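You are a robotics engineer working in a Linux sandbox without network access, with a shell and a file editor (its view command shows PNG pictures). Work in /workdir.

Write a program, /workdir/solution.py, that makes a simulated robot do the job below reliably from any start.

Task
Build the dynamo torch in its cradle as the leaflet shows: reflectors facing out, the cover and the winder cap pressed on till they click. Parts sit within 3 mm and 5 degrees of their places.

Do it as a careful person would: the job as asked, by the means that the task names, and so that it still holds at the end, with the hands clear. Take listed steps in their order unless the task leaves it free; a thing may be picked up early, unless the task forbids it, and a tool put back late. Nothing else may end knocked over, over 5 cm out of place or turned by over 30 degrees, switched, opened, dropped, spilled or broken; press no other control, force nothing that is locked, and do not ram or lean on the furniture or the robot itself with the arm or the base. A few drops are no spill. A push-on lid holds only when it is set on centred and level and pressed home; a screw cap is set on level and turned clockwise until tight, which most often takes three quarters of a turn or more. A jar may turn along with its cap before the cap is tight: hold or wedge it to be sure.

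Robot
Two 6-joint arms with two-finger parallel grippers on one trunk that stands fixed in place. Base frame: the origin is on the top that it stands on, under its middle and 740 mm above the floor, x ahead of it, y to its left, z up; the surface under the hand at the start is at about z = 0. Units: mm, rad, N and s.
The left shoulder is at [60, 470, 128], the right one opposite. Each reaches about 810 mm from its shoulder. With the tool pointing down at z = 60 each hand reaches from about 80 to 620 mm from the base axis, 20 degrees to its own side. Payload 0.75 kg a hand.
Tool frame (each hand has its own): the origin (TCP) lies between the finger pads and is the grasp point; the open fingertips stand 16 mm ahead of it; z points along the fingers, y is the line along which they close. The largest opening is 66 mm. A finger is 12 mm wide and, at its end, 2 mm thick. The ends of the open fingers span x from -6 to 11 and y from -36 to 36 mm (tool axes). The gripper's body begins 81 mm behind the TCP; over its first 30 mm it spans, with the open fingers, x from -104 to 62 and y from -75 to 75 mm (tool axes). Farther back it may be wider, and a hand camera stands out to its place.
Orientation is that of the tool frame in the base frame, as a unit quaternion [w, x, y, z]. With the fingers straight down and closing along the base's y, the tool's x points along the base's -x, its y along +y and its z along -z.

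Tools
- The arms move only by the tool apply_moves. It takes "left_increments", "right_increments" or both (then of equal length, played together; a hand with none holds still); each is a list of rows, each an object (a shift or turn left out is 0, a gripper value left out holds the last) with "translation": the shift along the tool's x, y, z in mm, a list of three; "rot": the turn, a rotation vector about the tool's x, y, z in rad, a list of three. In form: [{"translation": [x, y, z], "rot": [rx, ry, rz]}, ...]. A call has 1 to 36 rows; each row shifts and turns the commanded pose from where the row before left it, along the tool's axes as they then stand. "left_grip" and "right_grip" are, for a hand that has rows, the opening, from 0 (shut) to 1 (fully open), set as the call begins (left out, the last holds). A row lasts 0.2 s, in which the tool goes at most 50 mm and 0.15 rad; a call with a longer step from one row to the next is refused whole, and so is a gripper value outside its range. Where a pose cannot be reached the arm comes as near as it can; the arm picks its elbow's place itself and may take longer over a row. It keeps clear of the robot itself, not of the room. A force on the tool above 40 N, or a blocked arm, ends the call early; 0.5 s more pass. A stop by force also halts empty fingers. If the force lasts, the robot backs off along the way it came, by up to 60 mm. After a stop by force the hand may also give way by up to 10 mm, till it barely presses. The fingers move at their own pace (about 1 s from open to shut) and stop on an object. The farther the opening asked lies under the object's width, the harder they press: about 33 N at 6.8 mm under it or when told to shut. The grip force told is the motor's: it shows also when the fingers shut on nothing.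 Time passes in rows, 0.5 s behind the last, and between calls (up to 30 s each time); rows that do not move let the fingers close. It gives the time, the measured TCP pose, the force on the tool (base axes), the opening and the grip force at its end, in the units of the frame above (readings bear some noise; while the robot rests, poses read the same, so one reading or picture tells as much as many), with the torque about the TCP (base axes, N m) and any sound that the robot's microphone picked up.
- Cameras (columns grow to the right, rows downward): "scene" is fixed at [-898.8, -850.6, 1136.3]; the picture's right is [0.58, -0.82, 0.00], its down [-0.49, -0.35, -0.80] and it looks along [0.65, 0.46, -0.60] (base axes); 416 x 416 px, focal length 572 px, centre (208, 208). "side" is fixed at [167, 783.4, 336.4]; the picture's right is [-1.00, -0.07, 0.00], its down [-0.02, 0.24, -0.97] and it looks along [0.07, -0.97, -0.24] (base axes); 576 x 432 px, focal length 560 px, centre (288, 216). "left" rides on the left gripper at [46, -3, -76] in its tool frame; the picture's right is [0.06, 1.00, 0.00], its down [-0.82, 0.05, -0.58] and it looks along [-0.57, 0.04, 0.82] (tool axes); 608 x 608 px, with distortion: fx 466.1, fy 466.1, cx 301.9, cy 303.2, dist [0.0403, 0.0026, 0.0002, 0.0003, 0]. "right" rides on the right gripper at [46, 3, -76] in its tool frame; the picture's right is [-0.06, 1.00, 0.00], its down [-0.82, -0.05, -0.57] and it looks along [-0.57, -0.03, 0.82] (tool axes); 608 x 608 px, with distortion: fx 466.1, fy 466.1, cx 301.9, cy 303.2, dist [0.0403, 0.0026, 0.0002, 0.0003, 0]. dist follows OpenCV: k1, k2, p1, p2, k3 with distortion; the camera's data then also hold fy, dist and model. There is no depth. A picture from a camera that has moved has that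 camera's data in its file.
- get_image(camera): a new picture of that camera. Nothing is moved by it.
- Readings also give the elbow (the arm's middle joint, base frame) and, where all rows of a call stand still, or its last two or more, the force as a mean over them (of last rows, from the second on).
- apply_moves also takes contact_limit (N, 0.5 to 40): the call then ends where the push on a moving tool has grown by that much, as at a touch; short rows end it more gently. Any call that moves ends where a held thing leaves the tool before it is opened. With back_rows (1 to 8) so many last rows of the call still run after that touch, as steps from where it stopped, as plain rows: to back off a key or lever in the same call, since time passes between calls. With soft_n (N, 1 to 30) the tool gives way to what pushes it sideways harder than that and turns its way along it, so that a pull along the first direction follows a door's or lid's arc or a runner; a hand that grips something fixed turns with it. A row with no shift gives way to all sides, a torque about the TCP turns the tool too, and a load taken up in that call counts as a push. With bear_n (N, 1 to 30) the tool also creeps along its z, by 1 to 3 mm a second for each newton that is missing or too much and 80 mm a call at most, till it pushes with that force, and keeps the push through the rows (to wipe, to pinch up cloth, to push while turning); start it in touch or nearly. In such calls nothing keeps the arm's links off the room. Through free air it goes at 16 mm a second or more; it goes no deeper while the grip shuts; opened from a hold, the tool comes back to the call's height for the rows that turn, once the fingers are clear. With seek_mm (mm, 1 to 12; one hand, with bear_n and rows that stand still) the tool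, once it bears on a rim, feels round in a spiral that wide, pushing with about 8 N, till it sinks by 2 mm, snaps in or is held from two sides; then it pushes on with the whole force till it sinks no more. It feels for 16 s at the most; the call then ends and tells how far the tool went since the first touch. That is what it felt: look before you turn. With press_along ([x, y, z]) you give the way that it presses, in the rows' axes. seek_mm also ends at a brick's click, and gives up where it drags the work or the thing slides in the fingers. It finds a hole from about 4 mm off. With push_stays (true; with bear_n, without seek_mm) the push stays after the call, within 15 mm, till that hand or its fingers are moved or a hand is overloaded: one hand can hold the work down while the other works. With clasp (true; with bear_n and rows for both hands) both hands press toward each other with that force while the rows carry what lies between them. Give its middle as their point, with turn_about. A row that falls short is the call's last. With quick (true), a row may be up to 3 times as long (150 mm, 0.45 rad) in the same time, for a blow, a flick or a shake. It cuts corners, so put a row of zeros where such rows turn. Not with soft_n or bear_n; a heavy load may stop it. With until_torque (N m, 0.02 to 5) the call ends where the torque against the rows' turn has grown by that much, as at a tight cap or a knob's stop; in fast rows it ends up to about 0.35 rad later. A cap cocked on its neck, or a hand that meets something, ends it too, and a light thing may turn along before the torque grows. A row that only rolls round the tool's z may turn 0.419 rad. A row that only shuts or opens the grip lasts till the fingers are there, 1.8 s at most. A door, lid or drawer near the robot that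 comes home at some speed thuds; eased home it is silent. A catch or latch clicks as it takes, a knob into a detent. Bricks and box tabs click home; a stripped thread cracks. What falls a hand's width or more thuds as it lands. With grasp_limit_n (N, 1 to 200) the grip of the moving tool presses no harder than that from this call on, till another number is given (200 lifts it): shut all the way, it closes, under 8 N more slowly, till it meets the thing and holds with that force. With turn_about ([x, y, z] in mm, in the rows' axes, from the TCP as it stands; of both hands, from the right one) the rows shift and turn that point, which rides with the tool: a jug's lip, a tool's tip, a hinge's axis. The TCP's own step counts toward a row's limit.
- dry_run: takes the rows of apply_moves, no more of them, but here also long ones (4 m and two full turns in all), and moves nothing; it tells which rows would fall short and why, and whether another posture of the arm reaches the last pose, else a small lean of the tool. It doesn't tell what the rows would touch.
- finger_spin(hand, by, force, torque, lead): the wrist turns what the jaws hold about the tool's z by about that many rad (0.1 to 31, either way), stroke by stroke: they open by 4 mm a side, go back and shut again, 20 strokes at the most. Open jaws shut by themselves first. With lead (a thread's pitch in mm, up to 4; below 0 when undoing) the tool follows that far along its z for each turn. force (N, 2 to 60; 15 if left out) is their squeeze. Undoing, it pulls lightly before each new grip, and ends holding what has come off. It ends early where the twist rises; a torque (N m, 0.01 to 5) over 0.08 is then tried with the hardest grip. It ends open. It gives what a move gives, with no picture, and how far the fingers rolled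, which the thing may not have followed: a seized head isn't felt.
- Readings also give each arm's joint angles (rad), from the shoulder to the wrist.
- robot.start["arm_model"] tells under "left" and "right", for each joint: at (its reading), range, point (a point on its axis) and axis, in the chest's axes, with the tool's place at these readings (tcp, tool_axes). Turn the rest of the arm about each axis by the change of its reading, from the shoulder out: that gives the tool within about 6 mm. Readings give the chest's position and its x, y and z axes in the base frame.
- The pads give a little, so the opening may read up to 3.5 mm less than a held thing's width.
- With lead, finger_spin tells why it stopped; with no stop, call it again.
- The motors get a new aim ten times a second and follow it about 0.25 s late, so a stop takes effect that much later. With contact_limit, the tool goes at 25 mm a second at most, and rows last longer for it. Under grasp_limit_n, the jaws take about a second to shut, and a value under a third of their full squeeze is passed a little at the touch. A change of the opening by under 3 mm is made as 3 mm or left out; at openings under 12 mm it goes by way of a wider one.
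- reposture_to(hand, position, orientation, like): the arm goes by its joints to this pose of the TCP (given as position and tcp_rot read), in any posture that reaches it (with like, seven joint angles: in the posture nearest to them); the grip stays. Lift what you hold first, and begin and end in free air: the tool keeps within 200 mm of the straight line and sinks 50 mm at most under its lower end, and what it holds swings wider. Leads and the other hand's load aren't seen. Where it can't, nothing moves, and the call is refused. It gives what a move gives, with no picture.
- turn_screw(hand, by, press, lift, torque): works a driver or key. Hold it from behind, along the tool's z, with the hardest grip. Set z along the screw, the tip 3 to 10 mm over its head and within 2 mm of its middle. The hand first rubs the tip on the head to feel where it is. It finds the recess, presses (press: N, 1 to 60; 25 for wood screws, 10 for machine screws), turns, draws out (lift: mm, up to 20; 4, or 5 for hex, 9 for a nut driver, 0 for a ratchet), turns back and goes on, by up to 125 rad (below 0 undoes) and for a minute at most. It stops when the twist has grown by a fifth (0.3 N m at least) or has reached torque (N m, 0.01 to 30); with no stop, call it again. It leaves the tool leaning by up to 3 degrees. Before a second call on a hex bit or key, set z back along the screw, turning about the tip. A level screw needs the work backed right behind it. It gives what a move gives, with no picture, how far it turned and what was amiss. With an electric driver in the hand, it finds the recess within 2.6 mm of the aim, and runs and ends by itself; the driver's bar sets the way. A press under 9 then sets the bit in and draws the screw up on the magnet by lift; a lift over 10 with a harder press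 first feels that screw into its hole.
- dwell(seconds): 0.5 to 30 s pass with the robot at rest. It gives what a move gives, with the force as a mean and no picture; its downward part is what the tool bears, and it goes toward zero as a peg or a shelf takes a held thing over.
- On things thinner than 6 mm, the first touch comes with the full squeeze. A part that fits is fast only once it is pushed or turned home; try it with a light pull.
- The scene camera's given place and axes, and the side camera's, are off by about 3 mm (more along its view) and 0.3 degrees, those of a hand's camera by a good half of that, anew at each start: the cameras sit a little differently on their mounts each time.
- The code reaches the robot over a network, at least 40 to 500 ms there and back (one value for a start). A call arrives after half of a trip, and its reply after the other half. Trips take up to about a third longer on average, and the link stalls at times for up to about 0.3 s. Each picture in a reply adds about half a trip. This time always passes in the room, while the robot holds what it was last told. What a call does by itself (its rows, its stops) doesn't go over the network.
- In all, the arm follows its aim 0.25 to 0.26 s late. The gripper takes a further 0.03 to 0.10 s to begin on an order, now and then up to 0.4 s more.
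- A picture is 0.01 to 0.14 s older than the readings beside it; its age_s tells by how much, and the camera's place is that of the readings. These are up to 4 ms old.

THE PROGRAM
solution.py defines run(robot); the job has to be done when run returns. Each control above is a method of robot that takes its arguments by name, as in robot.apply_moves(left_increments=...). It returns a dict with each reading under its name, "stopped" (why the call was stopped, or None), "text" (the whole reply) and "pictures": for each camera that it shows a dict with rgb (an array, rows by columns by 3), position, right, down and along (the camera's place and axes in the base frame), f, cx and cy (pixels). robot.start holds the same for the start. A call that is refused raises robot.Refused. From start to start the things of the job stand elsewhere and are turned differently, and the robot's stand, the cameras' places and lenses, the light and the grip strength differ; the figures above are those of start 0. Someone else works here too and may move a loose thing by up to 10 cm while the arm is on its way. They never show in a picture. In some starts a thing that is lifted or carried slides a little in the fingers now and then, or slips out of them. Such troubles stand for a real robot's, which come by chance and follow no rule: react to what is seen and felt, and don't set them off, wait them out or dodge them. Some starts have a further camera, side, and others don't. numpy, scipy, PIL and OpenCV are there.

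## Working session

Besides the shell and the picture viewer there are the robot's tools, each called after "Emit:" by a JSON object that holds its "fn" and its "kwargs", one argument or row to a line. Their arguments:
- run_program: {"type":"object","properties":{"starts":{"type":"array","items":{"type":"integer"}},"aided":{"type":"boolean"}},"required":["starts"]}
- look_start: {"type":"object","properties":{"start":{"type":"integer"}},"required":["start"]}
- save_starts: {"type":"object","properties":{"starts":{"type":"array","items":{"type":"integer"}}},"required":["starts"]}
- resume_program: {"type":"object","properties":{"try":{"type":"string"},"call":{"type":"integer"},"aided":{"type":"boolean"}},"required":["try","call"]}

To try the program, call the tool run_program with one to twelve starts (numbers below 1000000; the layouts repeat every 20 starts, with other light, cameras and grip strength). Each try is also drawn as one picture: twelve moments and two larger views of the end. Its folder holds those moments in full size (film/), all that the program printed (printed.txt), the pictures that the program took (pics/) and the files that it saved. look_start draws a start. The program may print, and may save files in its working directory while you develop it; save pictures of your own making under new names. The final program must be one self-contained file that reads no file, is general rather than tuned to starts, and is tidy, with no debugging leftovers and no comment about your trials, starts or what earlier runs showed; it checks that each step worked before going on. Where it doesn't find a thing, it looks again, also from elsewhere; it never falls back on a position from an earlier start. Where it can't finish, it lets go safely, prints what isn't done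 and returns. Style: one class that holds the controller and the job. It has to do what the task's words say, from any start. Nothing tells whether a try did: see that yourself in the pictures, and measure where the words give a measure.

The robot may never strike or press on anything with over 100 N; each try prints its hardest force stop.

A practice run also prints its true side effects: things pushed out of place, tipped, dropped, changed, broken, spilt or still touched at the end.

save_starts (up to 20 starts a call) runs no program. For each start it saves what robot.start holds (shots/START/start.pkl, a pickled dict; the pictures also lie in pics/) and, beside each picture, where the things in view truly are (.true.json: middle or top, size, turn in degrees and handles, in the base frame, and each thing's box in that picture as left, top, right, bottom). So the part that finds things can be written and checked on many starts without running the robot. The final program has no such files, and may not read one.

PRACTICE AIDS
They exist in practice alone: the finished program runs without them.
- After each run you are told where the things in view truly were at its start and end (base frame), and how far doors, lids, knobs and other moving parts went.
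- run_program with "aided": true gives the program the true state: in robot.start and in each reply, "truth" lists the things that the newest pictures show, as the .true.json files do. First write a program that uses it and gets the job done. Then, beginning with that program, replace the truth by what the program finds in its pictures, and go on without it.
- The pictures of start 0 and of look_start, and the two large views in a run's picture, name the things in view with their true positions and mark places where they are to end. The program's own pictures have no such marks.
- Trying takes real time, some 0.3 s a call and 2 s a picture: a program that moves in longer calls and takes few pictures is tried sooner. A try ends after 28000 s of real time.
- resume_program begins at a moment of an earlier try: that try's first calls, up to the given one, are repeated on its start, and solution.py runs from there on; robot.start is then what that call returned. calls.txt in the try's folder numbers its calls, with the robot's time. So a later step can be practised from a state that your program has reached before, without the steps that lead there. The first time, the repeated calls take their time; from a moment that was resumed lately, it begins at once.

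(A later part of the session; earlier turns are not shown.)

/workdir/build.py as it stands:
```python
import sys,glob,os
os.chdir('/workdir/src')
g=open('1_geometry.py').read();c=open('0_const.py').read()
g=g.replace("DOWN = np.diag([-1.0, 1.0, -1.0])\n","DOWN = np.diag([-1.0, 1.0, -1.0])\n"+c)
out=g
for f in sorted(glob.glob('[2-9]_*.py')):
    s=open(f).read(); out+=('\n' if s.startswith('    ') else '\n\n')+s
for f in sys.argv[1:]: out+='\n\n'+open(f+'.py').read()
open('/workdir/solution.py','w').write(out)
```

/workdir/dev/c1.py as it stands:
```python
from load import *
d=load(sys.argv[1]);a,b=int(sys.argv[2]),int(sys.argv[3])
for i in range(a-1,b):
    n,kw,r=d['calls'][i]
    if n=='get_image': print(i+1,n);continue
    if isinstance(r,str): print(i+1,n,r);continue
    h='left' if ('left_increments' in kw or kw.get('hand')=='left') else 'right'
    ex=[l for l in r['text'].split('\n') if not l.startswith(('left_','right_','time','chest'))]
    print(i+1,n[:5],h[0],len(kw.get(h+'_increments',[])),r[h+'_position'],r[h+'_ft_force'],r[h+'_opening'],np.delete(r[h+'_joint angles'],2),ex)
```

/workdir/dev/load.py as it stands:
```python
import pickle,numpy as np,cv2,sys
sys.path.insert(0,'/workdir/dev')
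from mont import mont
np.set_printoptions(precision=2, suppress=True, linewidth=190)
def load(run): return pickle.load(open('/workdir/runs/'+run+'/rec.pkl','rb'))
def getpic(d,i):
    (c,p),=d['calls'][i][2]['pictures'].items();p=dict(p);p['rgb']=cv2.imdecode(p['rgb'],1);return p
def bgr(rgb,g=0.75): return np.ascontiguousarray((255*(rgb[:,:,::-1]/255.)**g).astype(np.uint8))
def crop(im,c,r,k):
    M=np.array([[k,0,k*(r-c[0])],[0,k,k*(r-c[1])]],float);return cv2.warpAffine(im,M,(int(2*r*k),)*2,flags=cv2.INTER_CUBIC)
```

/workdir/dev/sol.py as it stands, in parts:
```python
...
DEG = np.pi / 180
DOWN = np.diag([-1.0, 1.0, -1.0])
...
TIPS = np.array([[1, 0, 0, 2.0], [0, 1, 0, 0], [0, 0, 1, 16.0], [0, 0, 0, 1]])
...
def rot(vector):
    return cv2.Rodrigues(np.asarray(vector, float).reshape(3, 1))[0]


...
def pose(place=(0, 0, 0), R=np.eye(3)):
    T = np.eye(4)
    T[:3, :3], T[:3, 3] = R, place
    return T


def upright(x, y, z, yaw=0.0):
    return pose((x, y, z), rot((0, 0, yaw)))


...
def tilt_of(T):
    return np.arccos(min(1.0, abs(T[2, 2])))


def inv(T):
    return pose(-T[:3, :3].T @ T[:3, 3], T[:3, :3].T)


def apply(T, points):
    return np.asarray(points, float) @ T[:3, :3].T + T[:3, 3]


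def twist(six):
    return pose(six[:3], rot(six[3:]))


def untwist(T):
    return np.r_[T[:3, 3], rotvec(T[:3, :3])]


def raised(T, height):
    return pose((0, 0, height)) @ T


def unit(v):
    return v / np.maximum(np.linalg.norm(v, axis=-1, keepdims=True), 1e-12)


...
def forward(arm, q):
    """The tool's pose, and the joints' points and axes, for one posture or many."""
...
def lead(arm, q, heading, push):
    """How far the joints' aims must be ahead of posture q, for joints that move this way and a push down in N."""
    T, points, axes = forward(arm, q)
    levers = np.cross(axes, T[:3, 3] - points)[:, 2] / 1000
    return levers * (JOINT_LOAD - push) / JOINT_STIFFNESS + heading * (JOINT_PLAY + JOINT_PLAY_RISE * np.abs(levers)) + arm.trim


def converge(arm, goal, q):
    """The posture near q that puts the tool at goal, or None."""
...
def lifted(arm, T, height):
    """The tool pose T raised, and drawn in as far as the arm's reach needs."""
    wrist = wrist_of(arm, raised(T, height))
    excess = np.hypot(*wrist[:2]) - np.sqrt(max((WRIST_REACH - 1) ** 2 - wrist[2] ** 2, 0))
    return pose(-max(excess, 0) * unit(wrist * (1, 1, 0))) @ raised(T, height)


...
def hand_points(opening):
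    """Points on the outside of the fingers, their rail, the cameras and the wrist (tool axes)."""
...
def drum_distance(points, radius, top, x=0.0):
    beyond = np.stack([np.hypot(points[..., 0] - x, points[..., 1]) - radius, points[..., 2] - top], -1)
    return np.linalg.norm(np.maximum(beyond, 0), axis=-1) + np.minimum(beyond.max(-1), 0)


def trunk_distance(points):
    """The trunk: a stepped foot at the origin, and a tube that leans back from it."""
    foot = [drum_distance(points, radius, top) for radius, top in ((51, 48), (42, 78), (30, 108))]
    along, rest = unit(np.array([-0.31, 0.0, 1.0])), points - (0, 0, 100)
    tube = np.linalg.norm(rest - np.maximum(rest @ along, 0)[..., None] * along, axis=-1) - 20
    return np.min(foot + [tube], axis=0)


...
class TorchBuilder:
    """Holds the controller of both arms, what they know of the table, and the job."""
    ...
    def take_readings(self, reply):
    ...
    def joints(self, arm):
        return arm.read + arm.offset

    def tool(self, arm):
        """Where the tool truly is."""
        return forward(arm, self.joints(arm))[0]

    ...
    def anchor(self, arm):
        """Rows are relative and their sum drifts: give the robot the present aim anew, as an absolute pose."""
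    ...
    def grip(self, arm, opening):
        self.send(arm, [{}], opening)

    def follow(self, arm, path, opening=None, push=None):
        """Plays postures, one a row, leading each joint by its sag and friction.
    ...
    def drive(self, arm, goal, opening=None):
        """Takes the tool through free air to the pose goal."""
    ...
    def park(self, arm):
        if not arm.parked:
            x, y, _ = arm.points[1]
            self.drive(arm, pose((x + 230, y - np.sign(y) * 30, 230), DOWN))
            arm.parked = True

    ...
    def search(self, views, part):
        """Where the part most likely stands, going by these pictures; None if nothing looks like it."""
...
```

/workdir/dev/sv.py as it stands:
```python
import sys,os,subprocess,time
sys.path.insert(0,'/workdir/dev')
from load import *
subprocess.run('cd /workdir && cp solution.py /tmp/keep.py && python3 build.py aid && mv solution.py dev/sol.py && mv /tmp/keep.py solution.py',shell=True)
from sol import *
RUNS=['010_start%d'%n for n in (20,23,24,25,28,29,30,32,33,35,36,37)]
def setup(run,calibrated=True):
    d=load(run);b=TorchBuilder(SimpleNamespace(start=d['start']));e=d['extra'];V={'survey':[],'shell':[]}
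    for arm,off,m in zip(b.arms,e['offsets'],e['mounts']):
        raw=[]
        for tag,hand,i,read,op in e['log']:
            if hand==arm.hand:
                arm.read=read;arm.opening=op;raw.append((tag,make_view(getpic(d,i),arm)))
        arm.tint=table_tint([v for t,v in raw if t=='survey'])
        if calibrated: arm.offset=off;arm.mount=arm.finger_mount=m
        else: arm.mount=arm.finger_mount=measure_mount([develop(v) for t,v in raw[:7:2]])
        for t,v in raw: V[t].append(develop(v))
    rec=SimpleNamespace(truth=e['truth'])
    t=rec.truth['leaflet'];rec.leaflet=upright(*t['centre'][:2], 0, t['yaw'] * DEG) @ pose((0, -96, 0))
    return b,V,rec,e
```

Emit:
{"fn": "run_program", "kwargs": {
  "starts": [2]
}}

```text
start 2: the program ran to its end; ended at 256 s after 1308 calls; force stops 0; side effects: none; picture: runs/015_start2/film.png
truly, at the start (base frame, mm): reflector block middle [224.0, 212.0, 13.0], turned -57.0 degrees; cell pack middle [320.0, 118.0, 11.0], turned -96.0 degrees; dynamo middle [212.0, 269.0, 9.0], turned 170.0 degrees; small gear middle [50.0, 81.0, 7.0], turned -25.0 degrees; drive gear middle [280.0, -115.0, 15.0], turned -143.0 degrees; torch winder middle [17.0, -314.0, 13.0], turned -49.0 degrees; torch cover middle [396.0, -210.0, 13.0], turned -151.0 degrees; winder cap middle [143.0, -61.0, 6.0], turned -8.0 degrees; leaflet middle [469.0, 90.0, 133.0], turned -96.0 degrees; torch shell middle [208.0, 56.0, 29.0], turned -93.0 degrees
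truly, at the end (base frame, mm): reflector block middle [224.0, 212.0, 13.0], turned -57.0 degrees; cell pack middle [320.0, 118.0, 11.0], turned -96.0 degrees; dynamo middle [212.0, 269.0, 9.0], turned 170.0 degrees; small gear middle [50.0, 81.0, 7.0], turned -25.0 degrees; drive gear middle [280.0, -115.0, 15.0], turned -143.0 degrees; torch winder middle [17.0, -314.0, 13.0], turned -49.0 degrees; torch cover middle [396.0, -210.0, 13.0], turned -151.0 degrees; winder cap middle [143.0, -61.0, 6.0], turned -8.0 degrees; leaflet middle [469.0, 90.0, 133.0], turned -96.0 degrees; torch shell middle [208.0, 56.0, 29.0], turned -93.0 degrees
22 5 -12 198 196 208 182 186 188 208 186 200
22 5 0 154 180 176 168 138 176 176 172 156
22 5 12 138 164 162 154 124 162 162 156 128
22 5 25 126 146 148 136 120 144 148 138 116
22 5 35 126 140 146 136 118 142 146 134 116
22 5 45 124 136 142 132 118 138 142 130 114
90 5 -12 196 194 204 178 188 188 206 184 200
90 5 0 154 176 172 158 138 172 172 164 156
90 5 12 136 160 156 144 122 158 156 148 128
90 5 25 122 142 142 128 118 140 142 130 110
90 5 35 122 136 140 126 114 138 140 124 110
90 5 45 120 134 136 124 114 134 136 120 108
90 12 -12 192 190 204 170 180 186 204 176 194
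90 12 0 150 174 170 158 138 172 170 162 142
90 12 12 134 158 156 142 122 158 156 146 126
90 12 25 124 142 142 130 118 140 142 130 112
90 12 35 122 136 140 126 116 138 140 124 110
90 12 45 120 134 136 124 116 134 136 120 108
90 60 -12 158 166 168 148 130 164 168 154 160
90 60 0 134 154 156 138 124 152 156 142 124
90 60 12 128 146 148 132 120 144 148 132 116
90 60 25 124 138 142 130 118 140 142 128 112
90 60 35 124 136 140 126 116 138 140 124 112
90 60 45 122 134 134 124 116 134 134 120 110
```

```bash
cd /workdir && cp runs/015_start2/dry.pkl dev/dry1.pkl && cat > src/x6.py <<'E'
import pickle
def run(robot):
    b = TorchBuilder(robot); arm = b.arms[1]
    c = arm.points[1] * (1, 1, 0); data = []; S = SimpleNamespace()
    def rows(poses):
        out = []
        for a, t in zip([S.here] + poses, poses):
            s = untwist(inv(a) @ t); out.append({'translation': s[:3].tolist(), 'rot': s[3:].tolist()})
        return out
    def edge(c, az, z, lean, yaw, lo=80, hi=208):
        A = upright(*c, az * DEG); why = ''
        def goal(r): return A @ pose((r, 0, z), rot((0, lean * DEG, 0)) @ rot((0, 0, yaw * DEG)) @ DOWN) @ inv(TIPS)
        while hi - lo > 2:
            r = (lo + hi) / 2; T = goal(r)
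            rep = robot.dry_run(right_increments=rows([raised(goal(230), 120), raised(T, 30), T]))
            ok = rep['text'].startswith('every')
            data.append((T, ok, rep['text'], arm.opening))
            if ok: hi = r
            else: lo, why = r, rep['text'].split('(')[1][7:30]
        return '%d%s' % (hi, '' if 'would meet' in why else '[%s]' % why[:9])
    def go(az, op):
        b.drive(arm, upright(*c, az * DEG) @ pose((200, 0, 200), DOWN), op); b.anchor(arm); S.here = forward(arm, arm.aim)[0]
    b.park(b.arms[0])
    for op in (66, 35, 0):
        go(70, op); b.grip(arm, op)
        print('open', arm.opening, [edge(c, 90, 5, l, y) for l in (0, 45) for y in (0, 45, 90, 135, 170)])
    go(70, 66)
    print('az', [(az, edge(c, az, 5, 45, 0), edge(c, az, 5, 0, 90)) for az in (0, 22, 45, 67, 90, 112, 135, 150)])
    print('z', [(z, edge(c, 90, z, 45, 0, 16, 144)) for z in (0, 20, 40, 60, 80, 100, 120, 140, 170)])
    for az in (-90, -45, 0, 30):
        print('trunk', az, [[edge(np.zeros(3), az, 5, l, y - az, 20, 276) for y in (0, 45, 90, 135, 180)] for l in (0,)])
    pickle.dump(data, open('dry.pkl', 'wb'))
E
python3 build.py x6
```

```text
(no output)
```

Emit:
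{"fn": "run_program", "kwargs": {
  "starts": [2]
}}

```text
start 2: the program ran to its end; ended at 107 s after 487 calls; force stops 0; side effects: none; picture: runs/016_start2/film.png
truly, at the start (base frame, mm): reflector block middle [224.0, 212.0, 13.0], turned -57.0 degrees; cell pack middle [320.0, 118.0, 11.0], turned -96.0 degrees; dynamo middle [212.0, 269.0, 9.0], turned 170.0 degrees; small gear middle [50.0, 81.0, 7.0], turned -25.0 degrees; drive gear middle [280.0, -115.0, 15.0], turned -143.0 degrees; torch winder middle [17.0, -314.0, 13.0], turned -49.0 degrees; torch cover middle [396.0, -210.0, 13.0], turned -151.0 degrees; winder cap middle [143.0, -61.0, 6.0], turned -8.0 degrees; leaflet middle [469.0, 90.0, 133.0], turned -96.0 degrees; torch shell middle [208.0, 56.0, 29.0], turned -93.0 degrees
truly, at the end (base frame, mm): reflector block middle [224.0, 212.0, 13.0], turned -57.0 degrees; cell pack middle [320.0, 118.0, 11.0], turned -96.0 degrees; dynamo middle [212.0, 269.0, 9.0], turned 170.0 degrees; small gear middle [50.0, 81.0, 7.0], turned -25.0 degrees; drive gear middle [280.0, -115.0, 15.0], turned -143.0 degrees; torch winder middle [17.0, -314.0, 13.0], turned -49.0 degrees; torch cover middle [396.0, -210.0, 13.0], turned -151.0 degrees; winder cap middle [143.0, -61.0, 6.0], turned -8.0 degrees; insulating tape middle [526.0, 580.0, 10.0], turned -93.0 degrees; torch shell middle [208.0, 56.0, 29.0], turned -93.0 degrees; leaflet middle [469.0, 90.0, 133.0], turned -96.0 degrees; parts bin middle [469.0, -499.0, 63.0], turned -3.0 degrees
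open 66.0 ['136', '172', '170', '162', '208[joint 6 a]', '114', '134', '136', '120', '208[joint 6 a]']
open 35.0 ['140', '162', '156', '158', '208[joint 6 a]', '116', '124', '124', '118', '208[joint 6 a]']
open 0.0 ['140', '146', '140', '148', '208[joint 6 a]', '114', '110', '110', '114', '208[joint 6 a]']
az [(0, '116', '172'), (22, '118', '178'), (45, '118', '178'), (67, '114', '170'), (90, '114', '170'), (112, '114', '176'), (135, '130', '184'), (150, '194', '208')]
z [(0, '114'), (20, '116'), (40, '116'), (60, '116'), (80, '116'), (100, '66'), (120, '144[joint 5 a]'), (140, '144[joint 5 a]'), (170, '144[joint 5 a]')]
trunk -90 [['106', '100', '136', '98', '106']]
trunk -45 [['94', '106', '100', '126', '100']]
trunk 0 [['78', '94', '106', '98', '124']]
trunk 30 [['276[the arm i]', '276[the arm i]', '276[the arm i]', '276[the arm i]', '276[the arm i]']]
```

```bash
cd /workdir && cp runs/016_start2/dry.pkl dev/dry2.pkl && cat > dev/f1.py <<'E'
from sv import *
from scipy.optimize import minimize,differential_evolution
D=[(T,ok,t,66.) for T,ok,t in pickle.load(open('dry1.pkl','rb'))]+pickle.load(open('dry2.pkl','rb'))
D=[d for d in D if (d[1] or 'would meet' in d[2]) and np.hypot(*(d[0][:2,3]-(60,-470)))<260 and d[0][1,3]<-300]
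az=np.array([np.arctan2(d[0][1,3]+470,d[0][0,3]-60) for d in D]);D=[d for d,a in zip(D,az) if a<125*DEG]
T=np.array([d[0] for d in D]);ok=np.array([d[1] for d in D]);op=np.array([d[3] for d in D]);T[:,:2,3]-=(60,-470)
print(len(D),ok.mean())
def gap(x):
    R,H,c,x0,R2=x[:5];out=[]
    S=[]
    for (px,py,pz,r) in x[5:17].reshape(3,4):
        for s in(-1,1): S.append((np.stack([px+0*op,s*(op/2+py),pz+0*op],1),r))
    for (px,pz,r) in x[17:].reshape(-1,3): S.append((np.stack([px+0*op,0*op,pz+0*op],1),r))
    for p,r in S:
        P=np.einsum('nij,nj->ni',T[:,:3,:3],p)+T[:,:3,3]
        out+=[drum_distance(P,R-c,H-c,x0)-c-r,drum_distance(P,R2,300)-r]
    return np.min(out,0)
def loss(x):
    g=gap(x)*np.where(ok,1,-1);return np.sum(np.log1p(np.exp(-np.clip(g,-30,30)/.7))**.8)+np.sum(((x-X0)/40)**2)
X0=np.array([104,80,10,3,50, 2,3,8,10, 3,10,-20,15, 5,20,-55,20, 0,-100,40, 46,-90,20, -60,-105,30.])
best=None;rng=np.random.default_rng(0)
for k in range(6):
    r=minimize(loss,(X0 if best is None else best.x)+rng.normal(size=len(X0))*(5 if k else 0),method='L-BFGS-B',options=dict(maxiter=150,eps=.05))
    if best is None or r.fun<best.fun: best=r
    g=gap(r.x)*np.where(ok,1,-1);print(round(r.fun),(g<0).sum(),(g<-2).sum(),(g<-4).sum(),r.x.round())
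E
cd dev; timeout 550 python3 f1.py
```

```text
1401 0.4689507494646681
1118 287 192 120 [ 111.   90.   13.    2.   51.    4.   -5.    5.   11.   -2.    2.  -24.   17.   -1.   -1.  -76.   37.   -0. -100.   40.   43.  -87.   17.  -53. -106.   30.]
1073 279 173 110 [ 110.   90.   -0.    2.   51.    4.   -5.    7.   11.    0.   -2.  -40.   28.   -2.   -2. -100.   45.    4.  -99.   38.   45.  -83.   10.  -51. -111.   30.]
1070 280 177 109 [ 109.   88.   -5.    2.   48.    4.   -5.    7.   12.    1.   -2.  -42.   30.    0.    1.  -99.   42.   -9.  -97.   43.   44.  -86.   13.  -53. -112.   32.]
1067 276 174 110 [ 111.   90.   -2.    2.   51.    4.   -5.    7.   10.    0.   -2.  -41.   27.    0.   -1. -101.   43.   -9.  -96.   40.   39.  -92.   17.  -51. -112.   31.]
1026 290 154 100 [ 113.   92.  -56.    3.   65.    5.   -4.   12.    4.   -0.   -3.  -43.   26.    4.    3. -108.   36.  -13.  -92.   24.   34.  -86.   14.  -35. -101.   23.]
1026 290 151 100 [ 116.   95.  -54.    3.   67.    5.   -4.   12.    1.   -1.   -3.  -42.   23.    4.    3. -108.   33.   -9.  -95.   24.   34.  -86.   11.  -37.  -97.   19.]
```

```bash
cd /workdir/dev && cat > f2.py <<'E'
from sv import *
from scipy.optimize import least_squares
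# boundary poses = last ok of each bisection
def bounds(D):
    out=[];key=None
    for d in D:
        T=d[0];k=(tuple(np.round(T[:3,:3].ravel(),3)),round(T[2,3],1),d[3])
        if k!=key: out.append([]);key=k
        out[-1].append(d)
    B=[]
    for g in out:
        r=lambda d:np.hypot(*(d[0][:2,3]-(60,-470)))
        good=[d for d in g if d[1]];bad=[d for d in g if not d[1]]
        if not good or not bad: continue
        a,b=min(good,key=r),max(bad,key=r)
        if 'would meet' in b[2] and r(a)<230 and a[0][1,3]<-250 and r(a)>r(b):
            T=(a[0]+b[0])/2;T[:2,3]-=(60,-470);B.append((T,a[3]))
    return B
B=bounds([(T,ok,t,66.) for T,ok,t in pickle.load(open('dry1.pkl','rb'))])+bounds(pickle.load(open('dry2.pkl','rb')))
B=[b for b in B if np.arctan2(b[0][1,3],b[0][0,3])<125*DEG]
T=np.array([b[0] for b in B]);op=np.array([b[1] for b in B])
if __name__=='__main__':
  print(len(B))
  def gaps(x):
    R,H,c,x0,R2=x[:5];out=[];S=[]
    for (px,py,pz,r) in x[5:17].reshape(3,4):
        for s in(-1,1): S.append((np.stack([px+0*op,s*(op/2+py),pz+0*op],1),r))
    for (px,pz,r) in x[17:].reshape(-1,3): S.append((np.stack([px+0*op,0*op,pz+0*op],1),r))
    for p,r in S:
        P=np.einsum('nij,nj->ni',T[:,:3,:3],p)+T[:,:3,3]
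        out+=[drum_distance(P,R-c,H-c,x0)-c-r,drum_distance(P,R2,300)-r]
    return np.array(out)
  X0=np.array([104,80,10,3,50, 2,3,8,10, 3,10,-20,15, 5,20,-55,20, 0,-100,40, 46,-90,20, -60,-105,30.,0,-170,40])
  best=None;rng=np.random.default_rng(0)
  for k in range(30):
    r=least_squares(lambda x:np.r_[gaps(x).min(0),(x-X0)/30],(X0 if best is None or k%2 else best.x)+rng.normal(size=len(X0))*(10 if k else 0),loss='soft_l1',max_nfev=60)
    if best is None or r.cost<best.cost: best=r
  print(best.cost,best.x.round());g=gaps(best.x)
  print(g.min(0).round().astype(int)[:216]);print(g.argmin(0)[:216])
E
python3 f2.py
```

```text
256
632.7429114911547 [ 134.  109.  -46.    4.   36.    6.   -3.   15.  -19.    2.   -1.  -34.   -0.   12.    6.  -99.    7.   15. -118.   26.   20. -130.   42.  -18. -149.   60.  -35. -193.   43.]
[-6 -5 -6 -7 -6 -5 -6  0  2  0  0  0  0  0  2  0  2  1  2  0 -6  0  2  1 -5 -6  6  1 -4 -6  5  1 -1 -6  7  9  3 -1  0  5  3  3 -3  7  7  2 -2  0  4  2  1 -3 -6 -5 -2 -6 -7 -6 -2 -5 -6  0  2
  0  0  0  0  0  0  0  2  1  0 -2 -6  0  0  1 -2 -6  5 -1 -9 -6  5 -1 -5 -9  6  9  0 -8 -1  5  0 -4 -6  7  9  0 -7 -1  4 -1 -6 -6  1  2  0  1  0  1  0  2  1  7  9  3  1  6  7  3  5  1  5  8
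  0 -4  0  7  0  0 -4  1  8 -1 -7  1  5 -1 -3 -7  6  9  0 -8  1  5  0 -4 -5  7  9  0 -7  1  4 -1 -6 -6 -1  1 -7 -5 -1 -1 -7 -5  1  0  0  0 -1  0  0  0  0  0  1  4  3 -7 -1  4  3  0  0  7  6
 -1 -7  2  5 -1 -2 -4 11  9  0 -8  1  5  0 -4 -3  9  9 -2 -7  1  4 -3 -6 -4  0  0]
[16 16 14 14 14 16 16 14 16 14 14 14 14 14 16 14 16 16  4 14 16 14  6 16 14 16 16  4  0 14  2  6 16 16 16  0  0  0  0  2  2  2 16  0  0  0  0  0  2  2  2  2 16 16 14 14 14 14 16 16 16 14 16
 14 14 14 14 14 14 14 16 16  4  4 16 14  6 16  6 16 16  4  0 14  2  6 16  6 16  0  0  0  0  2  2  2 16  0  0  0  0  0  2  2  2  2 16 16  8 14 14 14 10 16 16 14 16  4  4  4 14  6  6  6 14 16
  4  4  4 14  6  6  6 16 16  4  0 14  2  6  6  6 16  0  0  0  0  2  2  2 16  0  0  0  0  0  2  2  2  2 19  4  4  4  4  6  6  6 19  4  4  4  0  4  6  6  6  6  4  4  0  0  4  6  2  2  2  4  4
  0  0  0  2  2  2  2  0  0  0  0  0  2  2  2  2  0  0  0  0  0  2  2  2  2 14 14]
```

```bash
cd /workdir/dev && cat > f3.py <<'E'
from f2 import *
def gaps(x):
    R,H,x0,R2=x[:4];out=[];S=[]
    for i,(px,py,pz) in enumerate(x[4:4+3*NF].reshape(-1,3)):
        S.append(np.stack([px+0*op,(1 if i%2 else -1)*(op/2+py),pz+0*op],1))
    for (px,py,pz) in x[4+3*NF:].reshape(-1,3): S.append(np.stack([px+0*op,py+0*op,pz+0*op],1))
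    for p in S:
        P=np.einsum('nij,nj->ni',T[:,:3,:3],p)+T[:,:3,3]
        out+=[np.minimum(drum_distance(P,R,H,x0),drum_distance(P,R2,300))-M]
    return np.array(out)
for M in (5,12):
  F=[(x,y,z) for (y,z) in ((0,16),(10,-25),(30,-70)) for x in (-12,12) for s in (0,1)];NF=len(F)
  X0=np.r_[108-M,88-M,3,55,np.ravel(F),np.ravel([(x,y,z) for y in(-1,1) for x,y,z in((30,y*40,-90),(-30,y*40,-90),(55,y*20,-90),(0,y*30,-180))])]
  best=None;rng=np.random.default_rng(0)
  for k in range(16):
    r=least_squares(lambda x:np.r_[gaps(x).min(0),(x-X0)/30],(X0 if best is None or k%2 else best.x)+rng.normal(size=len(X0))*(6 if k else 0),loss='soft_l1',max_nfev=50)
    if best is None or r.cost<best.cost: best=r
  g=gaps(best.x);print(M,best.cost,best.x[:4].round(),'rms',g.min(0).std(),np.abs(g.min(0)).max())
  for i,p in enumerate(best.x[4:].reshape(-1,3)): print('  ',i,p.round(),(g.argmin(0)==i).sum())
print(g.min(0).round().astype(int))
E
python3 f3.py
```

```text
5 217.2269978579451 [111. 104.   5.  55.] rms 2.0877295225857764 11.169117184499129
   0 [-12.   6. -10.] 6
   1 [ 6. -0.  3.] 19
   2 [-5. -1. 12.] 48
   3 [13. -0. 10.] 65
   4 [-28.  21. -46.] 17
   5 [-16.  14. -45.] 16
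   6 [ 24.   3. -43.] 16
   7 [ 16.   9. -33.] 3
   8 [-16.  33. -95.] 5
   9 [ -4.  35. -88.] 13
   10 [  0.  21. -52.] 6
   11 [ 28.  22. -46.] 17
   12 [ 18. -28. -83.] 0
   13 [-50.  -8. -95.] 0
   14 [  52.  -22. -101.] 5
   15 [   4.  -39. -191.] 0
   16 [ 34.  36. -88.] 5
   17 [-60.   8. -88.] 12
   18 [ 46.  17. -88.] 3
   19 [  -3.    6. -184.] 0
12 226.51599913049267 [104.  98.   5.  53.] rms 2.1666180484766056 11.961405296758599
   0 [-13.   6. -17.] 6
   1 [ 6. -1.  4.] 20
   2 [-5. -1. 11.] 47
   3 [12. -1.  9.] 64
   4 [-28.  21. -48.] 16
   5 [-15.  15. -46.] 15
   6 [ 24.   3. -44.] 14
   7 [ 16.   5. -19.] 4
   8 [-16.  34. -91.] 5
   9 [  3.  35. -89.] 11
   10 [ 10.  21. -47.] 7
   11 [ 28.  22. -47.] 20
   12 [ 30. -25. -90.] 0
   13 [-50.  -3. -94.] 0
   14 [ 47. -14. -90.] 10
   15 [   6.  -38. -184.] 0
   16 [ 22.  41. -91.] 0
   17 [-60.   9. -90.] 16
   18 [  50.   31. -103.] 1
   19 [   3.    6. -183.] 0
[  1  -1   0  -1   0   0  -4   0   1   1   5   0   0   0   6   0  -2   0   1   5  -1   0   3   4  -2  -3   0   0   3  -3  -1   0   3   0  -1   0   1   6  -3   1   2   6   2   0   0   2   5
  -1   1   2   5   2   2   2   0   1   5   0   1   3   1   0   2   1  -1   0   0   0   2   0   1   0  -1  -1   0   1   0  -1   1  -2   0  -2  -1   0   0  -2  -2  -3   0   1  -1  -1  -2   1
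   0  -1   0   1   3   0   0   0   1   0  -1   0  -1   0   0  -2   0   2  -1  -2  -4   1   0  -1  -1   3   0   0   0   1  -1  -2  -1  -3   0   1   0  -2  -1   0   0  -2   1   0   0  -2  -2
  -1   0   1  -1  -1   0   1   0  -1   0   1   3   0   0   2   1   0  -1   0   6   0   0   0   0   0   0   1  12  -1   1   0   5   1   0   1   7  -3   0   0   0   1   0   0   0   0   0   0
   0  -2   1   0   0  -2   0  -1   2   1  -1  -1   0   1   0  -1   1   2   3  -2   0   2   1  -2  -1   2   0   0   0   0   0   1   0  -1   0  -1   0   4  -2  -2  -1   3   0  -5   0   0  -6
  -8  -4  -3  -4  -1  -1   0   0   0  -2  -2   0   0   1   1   0   2   2   2   2 -12]
```

```bash
cd /workdir/dev && cat > f4.py <<'E'
from f2 import *
def gaps(x,hp):
    P=np.array([apply(t,hp(o)) for t,o in zip(T,op)])
    return np.minimum(drum_distance(P,x[0],x[1],x[2]),drum_distance(P,x[3],300)).min(1)
def guard(o):
    return np.array([(x,s*(o/2+t),z) for s in(-1,1) for x,t,z in ((-6,0,12),(13,0,12),(-28,21,-46),(28,21,-46),(-16,34,-92),(16,34,-92))]+[(x,s*20,-90) for s in(-1,1) for x in(-60,50)],float)
for hp in (hand_points,guard):
    r=least_squares(lambda x:gaps(x,hp),[116,100,4,55.],loss='soft_l1');g=gaps(r.x,hp);print(r.x,g.std())
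    print(g[:162].round().astype(int).reshape(-1,18)[:0]); print(np.percentile(g,[2,10,25,50,75,90,98]))
    lean=np.array([tilt_of(t) for t in T])/DEG;rad=unit(T[:,:2,3]);out=np.sign(-(T[:,:2,2]*rad).sum(1))
    yaw=np.degrees(np.arctan2(np.cross(rad,-T[:,:2,0]),(rad*-T[:,:2,0]).sum(1)))
    m=(np.abs(np.degrees(np.arctan2(T[:,1,3],T[:,0,3]))-90)<25)&(np.abs((T@TIPS)[:,2,3]-5)<1)&(op>65)
    for l in (-12,0,12,25,35,45):
        k=m&(np.abs(lean*np.where(lean>1,out,1)-l)<2);print(l,[(int(round(y/15)*15),int(round(a))) for y,a in zip(yaw[k],g[k])])
E
python3 f4.py 2>/dev/null
```

```text
[110.98  84.52   2.46  40.89] 5.87470969494932
[]
[-12.97  -9.28  -3.93  -0.12   2.64   5.25   9.78]
-12 [(-165, -7), (-135, -4), (-90, 0), (-45, -14), (0, 1), (45, -3), (90, 0), (135, -4), (165, -7)]
0 [(-165, 4), (-135, 7), (-90, -2), (-45, -8), (0, 4), (45, 1), (90, -1), (135, 1), (165, 5), (0, 3), (45, 1), (90, -3), (135, 1), (90, -4), (90, -3), (90, 1)]
12 [(-165, 8), (-135, 12), (-90, -5), (-45, -10), (0, 6), (45, 5), (90, -4), (135, 0), (165, 0)]
25 [(-165, 0), (-135, 4), (-90, -3), (-45, -10), (0, 4), (45, 3), (90, -3), (135, -9), (165, -13)]
35 [(-165, 1), (-135, 1), (-90, -2), (-45, -9), (0, 0), (45, 3), (90, -2), (135, -12), (165, -12)]
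45 [(-165, 1), (-120, 2), (-90, -1), (-60, -8), (0, 1), (60, 3), (90, -2), (120, -13), (165, -12), (0, 1), (60, 3), (90, -2), (120, -13), (0, 0), (0, 1), (0, 2)]
[113.53 111.85  -0.42  55.  ] 5.333093073421086
[]
[-11.26 -10.63  -3.49  -0.08   2.01   4.96   7.66]
-12 [(-165, -4), (-135, 3), (-90, 2), (-45, -8), (0, 6), (45, 1), (90, 4), (135, -6), (165, 0)]
0 [(-165, -1), (-135, 3), (-90, 1), (-45, -11), (0, -1), (45, 2), (90, 1), (135, -9), (165, -1), (0, -1), (45, 2), (90, 1), (135, -11), (90, 1), (90, 1), (90, 1)]
12 [(-165, 1), (-135, 1), (-90, 4), (-45, -11), (0, 2), (45, 2), (90, 4), (135, -10), (165, -6)]
25 [(-165, -2), (-135, 1), (-90, -1), (-45, -12), (0, 0), (45, 0), (90, -1), (135, -11), (165, -13)]
35 [(-165, 0), (-135, 1), (-90, 1), (-45, -11), (0, -3), (45, 1), (90, 1), (135, -11), (165, -11)]
45 [(-165, 0), (-120, 3), (-90, 1), (-60, -9), (0, -1), (60, 1), (90, 1), (120, -11), (165, -11), (0, -1), (60, 1), (90, 1), (120, -11), (0, -1), (0, -1), (0, -1)]
```

```bash
cd /workdir && cat > dev/st2.py <<'E'
import sys,glob,re,numpy as np
np.set_printoptions(precision=2,suppress=True,linewidth=170)
D={};sl=[]
for f in sorted(sum([glob.glob('/workdir/runs/'+a+'/log.txt') for a in sys.argv[1:]],[])):
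    prev=None;out=[]
    for l in open(f):
        if '== plan' in l: prev=None;name=l.split('plan ')[1][:12]
        if 'load fit' in l:
            m=re.findall(r'\[([^\]]*)\]',l);p=np.array(m[0].split(),float);a=np.array(m[1].split(),float)
            if prev is not None:
                d=p-prev;across=abs(d[0]*.91+d[2]*.41)
                if across>.6: out.append('%s@%s %s'%(name,l.split()[0],d.round(1)))
            prev=p
        if 'seated' in l and 'fit' in l:
            n=l.split('seated ')[1].split(' fit')[0];m=re.findall(r'\[([^\]]*)\]',l);q=re.search(r'fit (\S+) n (\d+)',l)
            D.setdefault(n,[]).append(np.r_[float(q[1]),int(q[2]),np.array(m[0].split(),float)])
    if out: print(f.split('/')[-2],out)
for n,v in D.items():
    v=np.array(v);print(n.ljust(16),'min',v.min(0),'max',v.max(0))
E
python3 dev/st2.py '01[123]_*'; cd dev; python3 c1.py 013_start116 102 111 | cut -c1-220
cat > f5.py <<'E'
from sv import *
D=[d for d in pickle.load(open('dry2.pkl','rb')) if np.hypot(*d[0][:2,3])<280 and d[0][1,3]>-290 and (d[1] or 'would meet' in d[2])]
g=np.array([trunk_distance(apply(d[0],hand_points(66))).min() for d in D]);ok=np.array([d[1] for d in D])
print(np.sort(g[ok])[:15],np.sort(g[~ok])[-15:])
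E
python3 f5.py
```

```text
011_start1 ['reflector bl@98 [ 1.2 -0.1  2. ]', 'cover right @283 [0.1 0.  5.8]', 'cover right @297 [ 0.8  0.  -0.2]']
012_start102 ['drive gear r@237 [ 0.3 -0.   6.2]']
012_start106 ['reflector bl@134 [ 0.3 -0.   1.8]', 'small gear l@235 [ 0.2 -0.   1.3]', 'cover right @324 [ 0.5 -0.1  3.6]']
012_start107 ['dynamo left @189 [-0.1  0.1  2.2]', 'cover right @298 [0.9 0.1 0.1]']
012_start109 ['cover right @306 [-0.   0.   5.4]']
013_start111 ['winder cap r@717 [ 0.3 -0.   2.2]']
013_start112 ['drive gear l@240 [ 0.3 -0.   1.8]', 'drive gear l@250 [-0.3  0.   2.7]', 'cover left g@305 [-0.2  0.4  4.4]']
013_start113 ['drive gear r@253 [-0.1 -0.1  2. ]']
013_start114 ['reflector bl@99 [0.8 0.1 2.2]', 'drive gear l@279 [0.4 0.  2.2]', 'cover left g@389 [-0.2  0.1  4.9]']
013_start115 ['dynamo right@193 [ 0.3 -0.   1.6]']
013_start119 ['winder left @397 [ 0.3 -0.   0.8]']
reflector block  min [  0.77 143.    -1.63  -0.57  -0.2   -0.14  -0.85  -0.37] max [  1.   201.     2.44   1.24   0.62   0.37   0.51   0.26]
cell pack        min [ 0.68 86.   -1.33 -0.99  0.75 -0.27 -2.81 -0.4 ] max [  0.98 122.     1.1    0.88   1.79   0.47   0.33   0.63]
dynamo           min [ 0.64 46.   -1.31 -1.55 -0.38 -0.62 -1.09 -0.26] max [ 0.76 61.    0.85  0.64  0.5   0.55 -0.34  0.05]
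small gear       min [ 0.57 75.   -1.64 -1.2   0.09 -0.41 -0.3  -0.06] max [ 0.7  93.    0.29  0.83  1.25  0.3   0.74  0.01]
drive gear       min [  0.61 142.    -1.74  -0.76  -0.84  -0.33  -0.16  -0.79] max [  0.76 169.     0.83   1.31   0.02   0.49   0.21   0.62]
cover            min [  0.83 105.    -0.68  -0.56  -0.64  -0.06  -0.26  -0.46] max [  0.99 143.     1.53   0.63  -0.12   0.49   0.48   0.44]
winder           min [  0.75 100.    -0.96  -1.16  -0.27  -0.35  -1.56  -0.7 ] max [  0.9  187.     1.21   1.04   1.17   0.97   1.21   0.24]
winder cap       min [ 0.85 41.   -1.81 -0.75 -0.05 -0.61  0.11 -0.3 ] max [ 0.96 55.   -0.04  0.97  1.15  0.2   1.36  0.29]
102 get_image
103 apply l 1 [480.2, 55.1, 47.4] [5.9, -5.0, 1.0] 66.0 [ 0.78  0.99  0.58 -0.01  1.54  2.75] ["left joints allow a turn about the tool's z of: [5.76, -0.175]"]
104 apply l 1 [479.7, 55.6, 47.3] [-3.0, 4.0, -0.9] 61.9 [ 0.78  0.98  0.58 -0.01  1.54  2.75] ["left joints allow a turn about the tool's z of: [5.76, -0.175]"]
105 apply l 4 [481.2, 54.3, 29.7] [3.7, -4.3, 2.2] 61.9 [ 0.78  0.99  0.62 -0.01  1.48  2.75] ["left joints allow a turn about the tool's z of: [5.76, -0.175]"]
106 apply l 1 [480.6, 54.1, 24.1] [11.3, -10.4, 0.6] 61.9 [ 0.78  0.99  0.64 -0.    1.47  2.75] ["left joints allow a turn about the tool's z of: [5.76, -0.175]"]
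107 apply l 1 [479.2, 56.4, 19.9] [14.5, -14.2, -1.4] 61.9 [ 0.78  0.99  0.66 -0.01  1.46  2.75] ["left joints allow a turn about the tool's z of: [5.76, -0.175]"]
108 apply l 1 [480.2, 54.3, 30.5] [-5.3, 4.9, -2.3] 61.9 [ 0.78  0.98  0.63 -0.    1.48  2.75] ["left joints allow a turn about the tool's z of: [5.76, -0.175]"]
109 apply l 1 [478.9, 57.0, 16.3] [5.7, -5.7, 2.3] 61.9 [ 0.78  0.99  0.67 -0.01  1.45  2.75] ["left joints allow a turn about the tool's z of: [5.76, -0.175]"]
110 apply l 2 [480.8, 54.1, 26.3] [14.8, -14.5, -0.8] 61.9 [ 0.78  0.98  0.65 -0.    1.46  2.75] ["left joints allow a turn about the tool's z of: [5.76, -0.175]"]
111 repos l 0 [480.9, 53.9, 26.1] [3.1, -3.3, -0.5] 61.9 [ 0.78  0.98  0.66 -0.    1.45  2.75] []
[-1.57 -0.27 -0.    1.06  1.06  1.06  1.06  1.24  2.2   2.2   2.56  2.56  3.06  3.06  3.06] [4.52 4.52 4.52 4.52 4.52 5.38 6.58 6.58 6.58 6.58 6.58 6.88 7.73 7.73 7.73]
```

```bash
cd /workdir/dev && cat > c2.py <<'E'
from sv import *
np.set_printoptions(precision=1)
d=load(sys.argv[1]);a,z=int(sys.argv[2]),int(sys.argv[3]);b=TorchBuilder(SimpleNamespace(start=d['start']));cmd={}
for i,(n,kw,r) in enumerate(d['calls'][:z]):
    if isinstance(r,str) or n in('get_image','dry_run'): continue
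    b.take_readings(r);h='left' if ('left_increments' in kw or kw.get('hand')=='left') else 'right';arm=b.arms[h=='right']
    if n=='reposture_to':
        w,x,y,zz=kw['orientation'];cmd[h]=pose(kw['position'],Rotation.from_quat([x,y,zz,w]).as_matrix())
    else:
        for row in kw[h+'_increments']: cmd[h]=cmd[h]@twist(np.r_[row.get('translation',[0,0,0]),row.get('rot',[0,0,0])])
    if i+1>=a:
        q=converge(arm,cmd[h],arm.read);print(i+1,n[:5],'cmd',cmd[h][:3,3],'at',forward(arm,arm.read)[0][:3,3],'read',arm.read*1e3,'aim-read-sag',(q-arm.read-lead(arm,arm.read,0,0))*1e3)
E
python3 c2.py 013_start116 98 111
```

```text
98 repos cmd [489.1  48.3 172.7] at [488.2  50.1 155.7] read [ 754.9  744.8  695.6   63.3 1421.8 2850. ] aim-read-sag [ 0.1  0.3  4.1  3.1 -7.2  0. ]
99 apply cmd [477.2  54.6  84.9] at [476.5  58.5  75. ] read [ 780.7  922.5  605.9   -3.5 1559.6 2752. ] aim-read-sag [  4.5  30.2 -36.8  -1.9  25.7 -10.8]
101 apply cmd [483.3  52.9  64.1] at [480.1  55.3  53. ] read [ 780.7  982.4  563.4   -4.8 1556.6 2744. ] aim-read-sag [ -1.3  19.6 -19.8   1.5  10.1  -3.3]
103 apply cmd [482.4  53.1  61.4] at [480.2  55.1  47.4] read [ 780.8  985.3  576.3   -4.7 1541.8 2747. ] aim-read-sag [-1.3  3.4  2.   3.4  1.   6.1]
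104 apply cmd [482.4  53.1  61.4] at [479.7  55.6  47.3] read [ 780.8  984.7  577.7   -4.7 1544.2 2749. ] aim-read-sag [-1.2  4.   0.5  3.4 -1.4  4.1]
105 apply cmd [482.6  52.6  39.4] at [481.2  54.3  29.7] read [ 780.6  990.9  624.5   -4.8 1483.4 2749. ] aim-read-sag [-1.   2.3 18.7  4.3 -9.7  1. ]
106 apply cmd [483.2  51.7  43.4] at [480.6  54.1  24.1] read [ 780.5  991.5  642.    -1.8 1465.7 2749. ] aim-read-sag [ -1.  -10.1  10.9   2.2  -2.    1. ]
107 apply cmd [483.   53.3  44.6] at [479.2  56.4  19.9] read [ 780.4  988.7  661.3   -4.8 1458.9 2749. ] aim-read-sag [ -0.9 -10.6  -6.4   0.3  10.3   1. ]
108 apply cmd [484.8  50.1  52.5] at [480.2  54.3  30.5] read [ 780.7  984.6  634.1   -1.7 1479.8 2749. ] aim-read-sag [-1.2 -7.9 -1.3  2.1 -5.1  1. ]
109 apply cmd [482.3  54.   30.8] at [478.9  57.   16.3] read [ 780.1  988.6  673.6   -5.  1448.2 2749. ] aim-read-sag [ -0.6  13.3 -19.1   0.3  15.5   1. ]
110 apply cmd [484.9  50.1  52.9] at [480.8  54.1  26.3] read [ 780.6  981.4  654.5   -2.8 1456.4 2749. ] aim-read-sag [ -1.1  -5.2 -22.1   3.1  18.6   1. ]
111 repos cmd [484.   50.9  43.1] at [480.9  53.9  26.1] read [ 780.7  979.4  659.2   -2.8 1451.2 2749. ] aim-read-sag [-0.1  2.  -4.7 -0.   5.2  0. ]
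```

```bash
cd /workdir && cat > src/x7.py <<'E'
np.set_printoptions(precision=2, suppress=True, linewidth=190)
def run(robot):
    b = TorchBuilder(robot); arm = b.arms[0]; rng = np.random.default_rng(1)
    c = arm.points[1] * (1, 1, 0)
    b.park(b.arms[1])
    def slide(goal, rows, still):
        q0 = b.joints(arm); q1 = converge(arm, goal, q0)
        s = (1 - np.cos(np.pi * (np.arange(rows) + 1) / rows)) / 2
        b.follow(arm, [q0 + (q1 - q0) * k for k in s] + [q1] * still)
    for r, az in ((575, -80), (450, -70), (300, -50)):
        T0 = upright(*c, az * DEG) @ pose((r, 0, 100 if r < 500 else 60), DOWN)
        b.drive(arm, lifted(arm, T0, 60)); b.slide(arm, T0)
        for rows, still in ((1, 0), (1, 2), (3, 0), (3, 2), (5, 1)):
            E = []
            for k in range(8):
                b.anchor(arm); b.slide(arm, raised(T0, 15))
                goal = pose(np.r_[rng.uniform(-2, 2, 2), 0]) @ T0; b.slide(arm, goal); e = []
                for i in range(4):
                    slide(goal, rows, still)
                    u = untwist(inv(goal @ TIPS) @ b.tool(arm) @ TIPS); e.append((np.hypot(*u[:2]), abs(u[2])))
                before = b.tool(arm); b.take_readings(robot.dwell(seconds=0.8)); e.append((np.linalg.norm((b.tool(arm) - before)[:2, 3]), abs((b.tool(arm) - before)[2, 3])))
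                E.append(e)
            E = np.sqrt((np.array(E) ** 2).mean(0)); print(r, rows, still, 'xy', E[:, 0], 'z', E[:, 1])
E
python3 build.py x7
```

```text
(no output)
```

Emit:
{"fn": "run_program", "kwargs": {
  "starts": [116,114]
}}

```text
start 116: the program ran to its end; ended at 1383 s after 971 calls; force stops 0; side effects: none; picture: runs/017_start116/film.png
truly, at the start (base frame, mm): reflector block middle [422.0, 30.0, 13.0], turned -67.0 degrees; cell pack middle [119.0, 349.0, 11.0], turned -2.0 degrees; dynamo middle [151.0, 141.0, 9.0], turned 110.0 degrees; small gear middle [460.0, 414.0, 7.0], turned 159.0 degrees; drive gear middle [260.0, 293.0, 15.0], turned 110.0 degrees; torch winder middle [266.0, -106.0, 13.0], turned -11.0 degrees; torch cover middle [377.0, -144.0, 13.0], turned -75.0 degrees; winder cap middle [398.0, -20.0, 6.0], turned -36.0 degrees; torch shell middle [331.0, 116.0, 29.0], turned -80.0 degrees; leaflet middle [609.0, 152.0, 133.0], turned -82.0 degrees
truly, at the end (base frame, mm): reflector block middle [422.0, 30.0, 13.0], turned -67.0 degrees; cell pack middle [119.0, 349.0, 11.0], turned -2.0 degrees; dynamo middle [151.0, 141.0, 9.0], turned 110.0 degrees; small gear middle [460.0, 414.0, 7.0], turned 159.0 degrees; drive gear middle [260.0, 293.0, 15.0], turned 110.0 degrees; torch winder middle [266.0, -106.0, 13.0], turned -11.0 degrees; torch cover middle [377.0, -144.0, 13.0], turned -75.0 degrees; winder cap middle [398.0, -20.0, 6.0], turned -36.0 degrees; torch shell middle [331.0, 116.0, 29.0], turned -80.0 degrees; leaflet middle [609.0, 152.0, 133.0], turned -82.0 degrees
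575 1 0 xy [1.12 1.   0.75 0.72 0.17] z [3.13 2.25 1.6  1.65 0.4 ]
575 1 2 xy [1.29 1.09 0.77 1.07 0.  ] z [1.7  1.54 2.08 2.33 0.04]
575 3 0 xy [1.31 1.02 1.73 2.22 0.36] z [1.98 2.45 2.32 4.03 0.34]
575 3 2 xy [0.99 0.96 1.36 1.35 0.04] z [1.42 1.58 2.03 3.19 0.  ]
575 5 1 xy [2.02 2.14 1.63 1.5  0.16] z [2.43 3.57 4.1  5.16 0.  ]
450 1 0 xy [0.69 0.69 0.69 1.01 0.33] z [0.94 0.35 1.36 0.75 0.13]
450 1 2 xy [0.71 0.81 0.86 0.69 0.  ] z [0.8  0.86 0.94 1.29 0.  ]
450 3 0 xy [0.52 1.39 1.32 1.   0.07] z [1.   0.84 0.9  1.22 0.04]
450 3 2 xy [1.12 1.22 0.63 1.17 0.04] z [0.74 1.14 0.53 0.81 0.  ]
450 5 1 xy [0.95 0.88 1.12 1.   0.  ] z [1.02 0.71 0.77 0.79 0.04]
300 1 0 xy [0.58 0.93 0.7  0.5  0.26] z [0.59 0.25 0.47 0.35 0.28]
300 1 2 xy [1.01 1.21 0.69 1.02 0.04] z [0.58 0.62 0.68 0.43 0.  ]
300 3 0 xy [0.74 0.73 0.63 0.79 0.22] z [0.79 0.54 0.54 0.68 0.18]
300 3 2 xy [0.53 0.98 0.69 0.77 0.  ] z [0.71 0.68 0.35 0.34 0.  ]
300 5 1 xy [0.81 0.56 0.81 0.97 0.  ] z [0.5  0.4  0.43 0.29 0.04]

start 114: the program ran to its end; ended at 1183 s after 971 calls; force stops 0; side effects: none; picture: runs/017_start114/film.png
truly, at the start (base frame, mm): reflector block middle [205.0, 141.0, 13.0], turned 132.0 degrees; cell pack middle [316.0, 345.0, 11.0], turned -40.0 degrees; dynamo middle [442.0, 245.0, 9.0], turned 83.0 degrees; small gear middle [405.0, 331.0, 7.0], turned 114.0 degrees; drive gear middle [446.0, 29.0, 15.0], turned -48.0 degrees; torch winder middle [112.0, -7.0, 13.0], turned -115.0 degrees; torch cover middle [369.0, -226.0, 13.0], turned -121.0 degrees; winder cap middle [207.0, 260.0, 6.0], turned 64.0 degrees; torch shell middle [348.0, 128.0, 29.0], turned -83.0 degrees; leaflet middle [587.0, 259.0, 133.0], turned -81.0 degrees
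truly, at the end (base frame, mm): reflector block middle [205.0, 141.0, 13.0], turned 132.0 degrees; cell pack middle [316.0, 345.0, 11.0], turned -40.0 degrees; dynamo middle [442.0, 245.0, 9.0], turned 83.0 degrees; small gear middle [405.0, 331.0, 7.0], turned 114.0 degrees; drive gear middle [446.0, 29.0, 15.0], turned -48.0 degrees; torch winder middle [112.0, -7.0, 13.0], turned -115.0 degrees; torch cover middle [369.0, -226.0, 13.0], turned -121.0 degrees; winder cap middle [207.0, 260.0, 6.0], turned 64.0 degrees; torch shell middle [348.0, 128.0, 29.0], turned -83.0 degrees; leaflet middle [587.0, 259.0, 133.0], turned -81.0 degrees
575 1 0 xy [1.05 0.84 1.12 1.06 0.49] z [2.3  2.11 3.35 1.62 0.84]
575 1 2 xy [1.41 1.65 1.5  1.13 0.12] z [2.63 1.59 2.9  2.45 0.07]
575 3 0 xy [1.16 1.19 1.62 1.67 0.05] z [2.58 1.48 2.58 3.78 0.04]
575 3 2 xy [1.3  1.54 1.63 1.82 0.  ] z [2.57 2.65 3.15 2.65 0.  ]
575 5 1 xy [1.11 1.46 1.29 1.   0.04] z [2.59 4.22 2.57 2.51 0.  ]
450 1 0 xy [0.62 0.75 0.75 1.05 0.15] z [0.68 1.11 1.18 0.89 0.22]
450 1 2 xy [1.13 1.32 0.84 0.74 0.  ] z [1.21 1.12 0.98 0.53 0.  ]
450 3 0 xy [0.78 1.13 0.79 0.75 0.05] z [0.79 0.84 0.95 0.47 0.06]
450 3 2 xy [0.99 0.83 0.98 0.9  0.  ] z [0.94 0.96 0.67 0.66 0.  ]
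450 5 1 xy [0.75 1.1  1.3  1.04 0.04] z [0.86 1.18 1.   0.59 0.04]
300 1 0 xy [0.76 0.91 0.67 1.03 0.17] z [0.63 0.32 0.42 0.25 0.11]
300 1 2 xy [0.51 1.28 0.88 1.18 0.08] z [0.44 0.6  0.39 0.72 0.  ]
300 3 0 xy [0.82 0.62 0.98 0.81 0.21] z [0.69 0.39 0.47 0.31 0.32]
300 3 2 xy [1.06 1.02 1.02 0.76 0.  ] z [0.44 0.78 0.52 0.31 0.  ]
300 5 1 xy [0.72 0.52 1.18 0.72 0.  ] z [0.47 0.76 0.74 0.46 0.  ]
```

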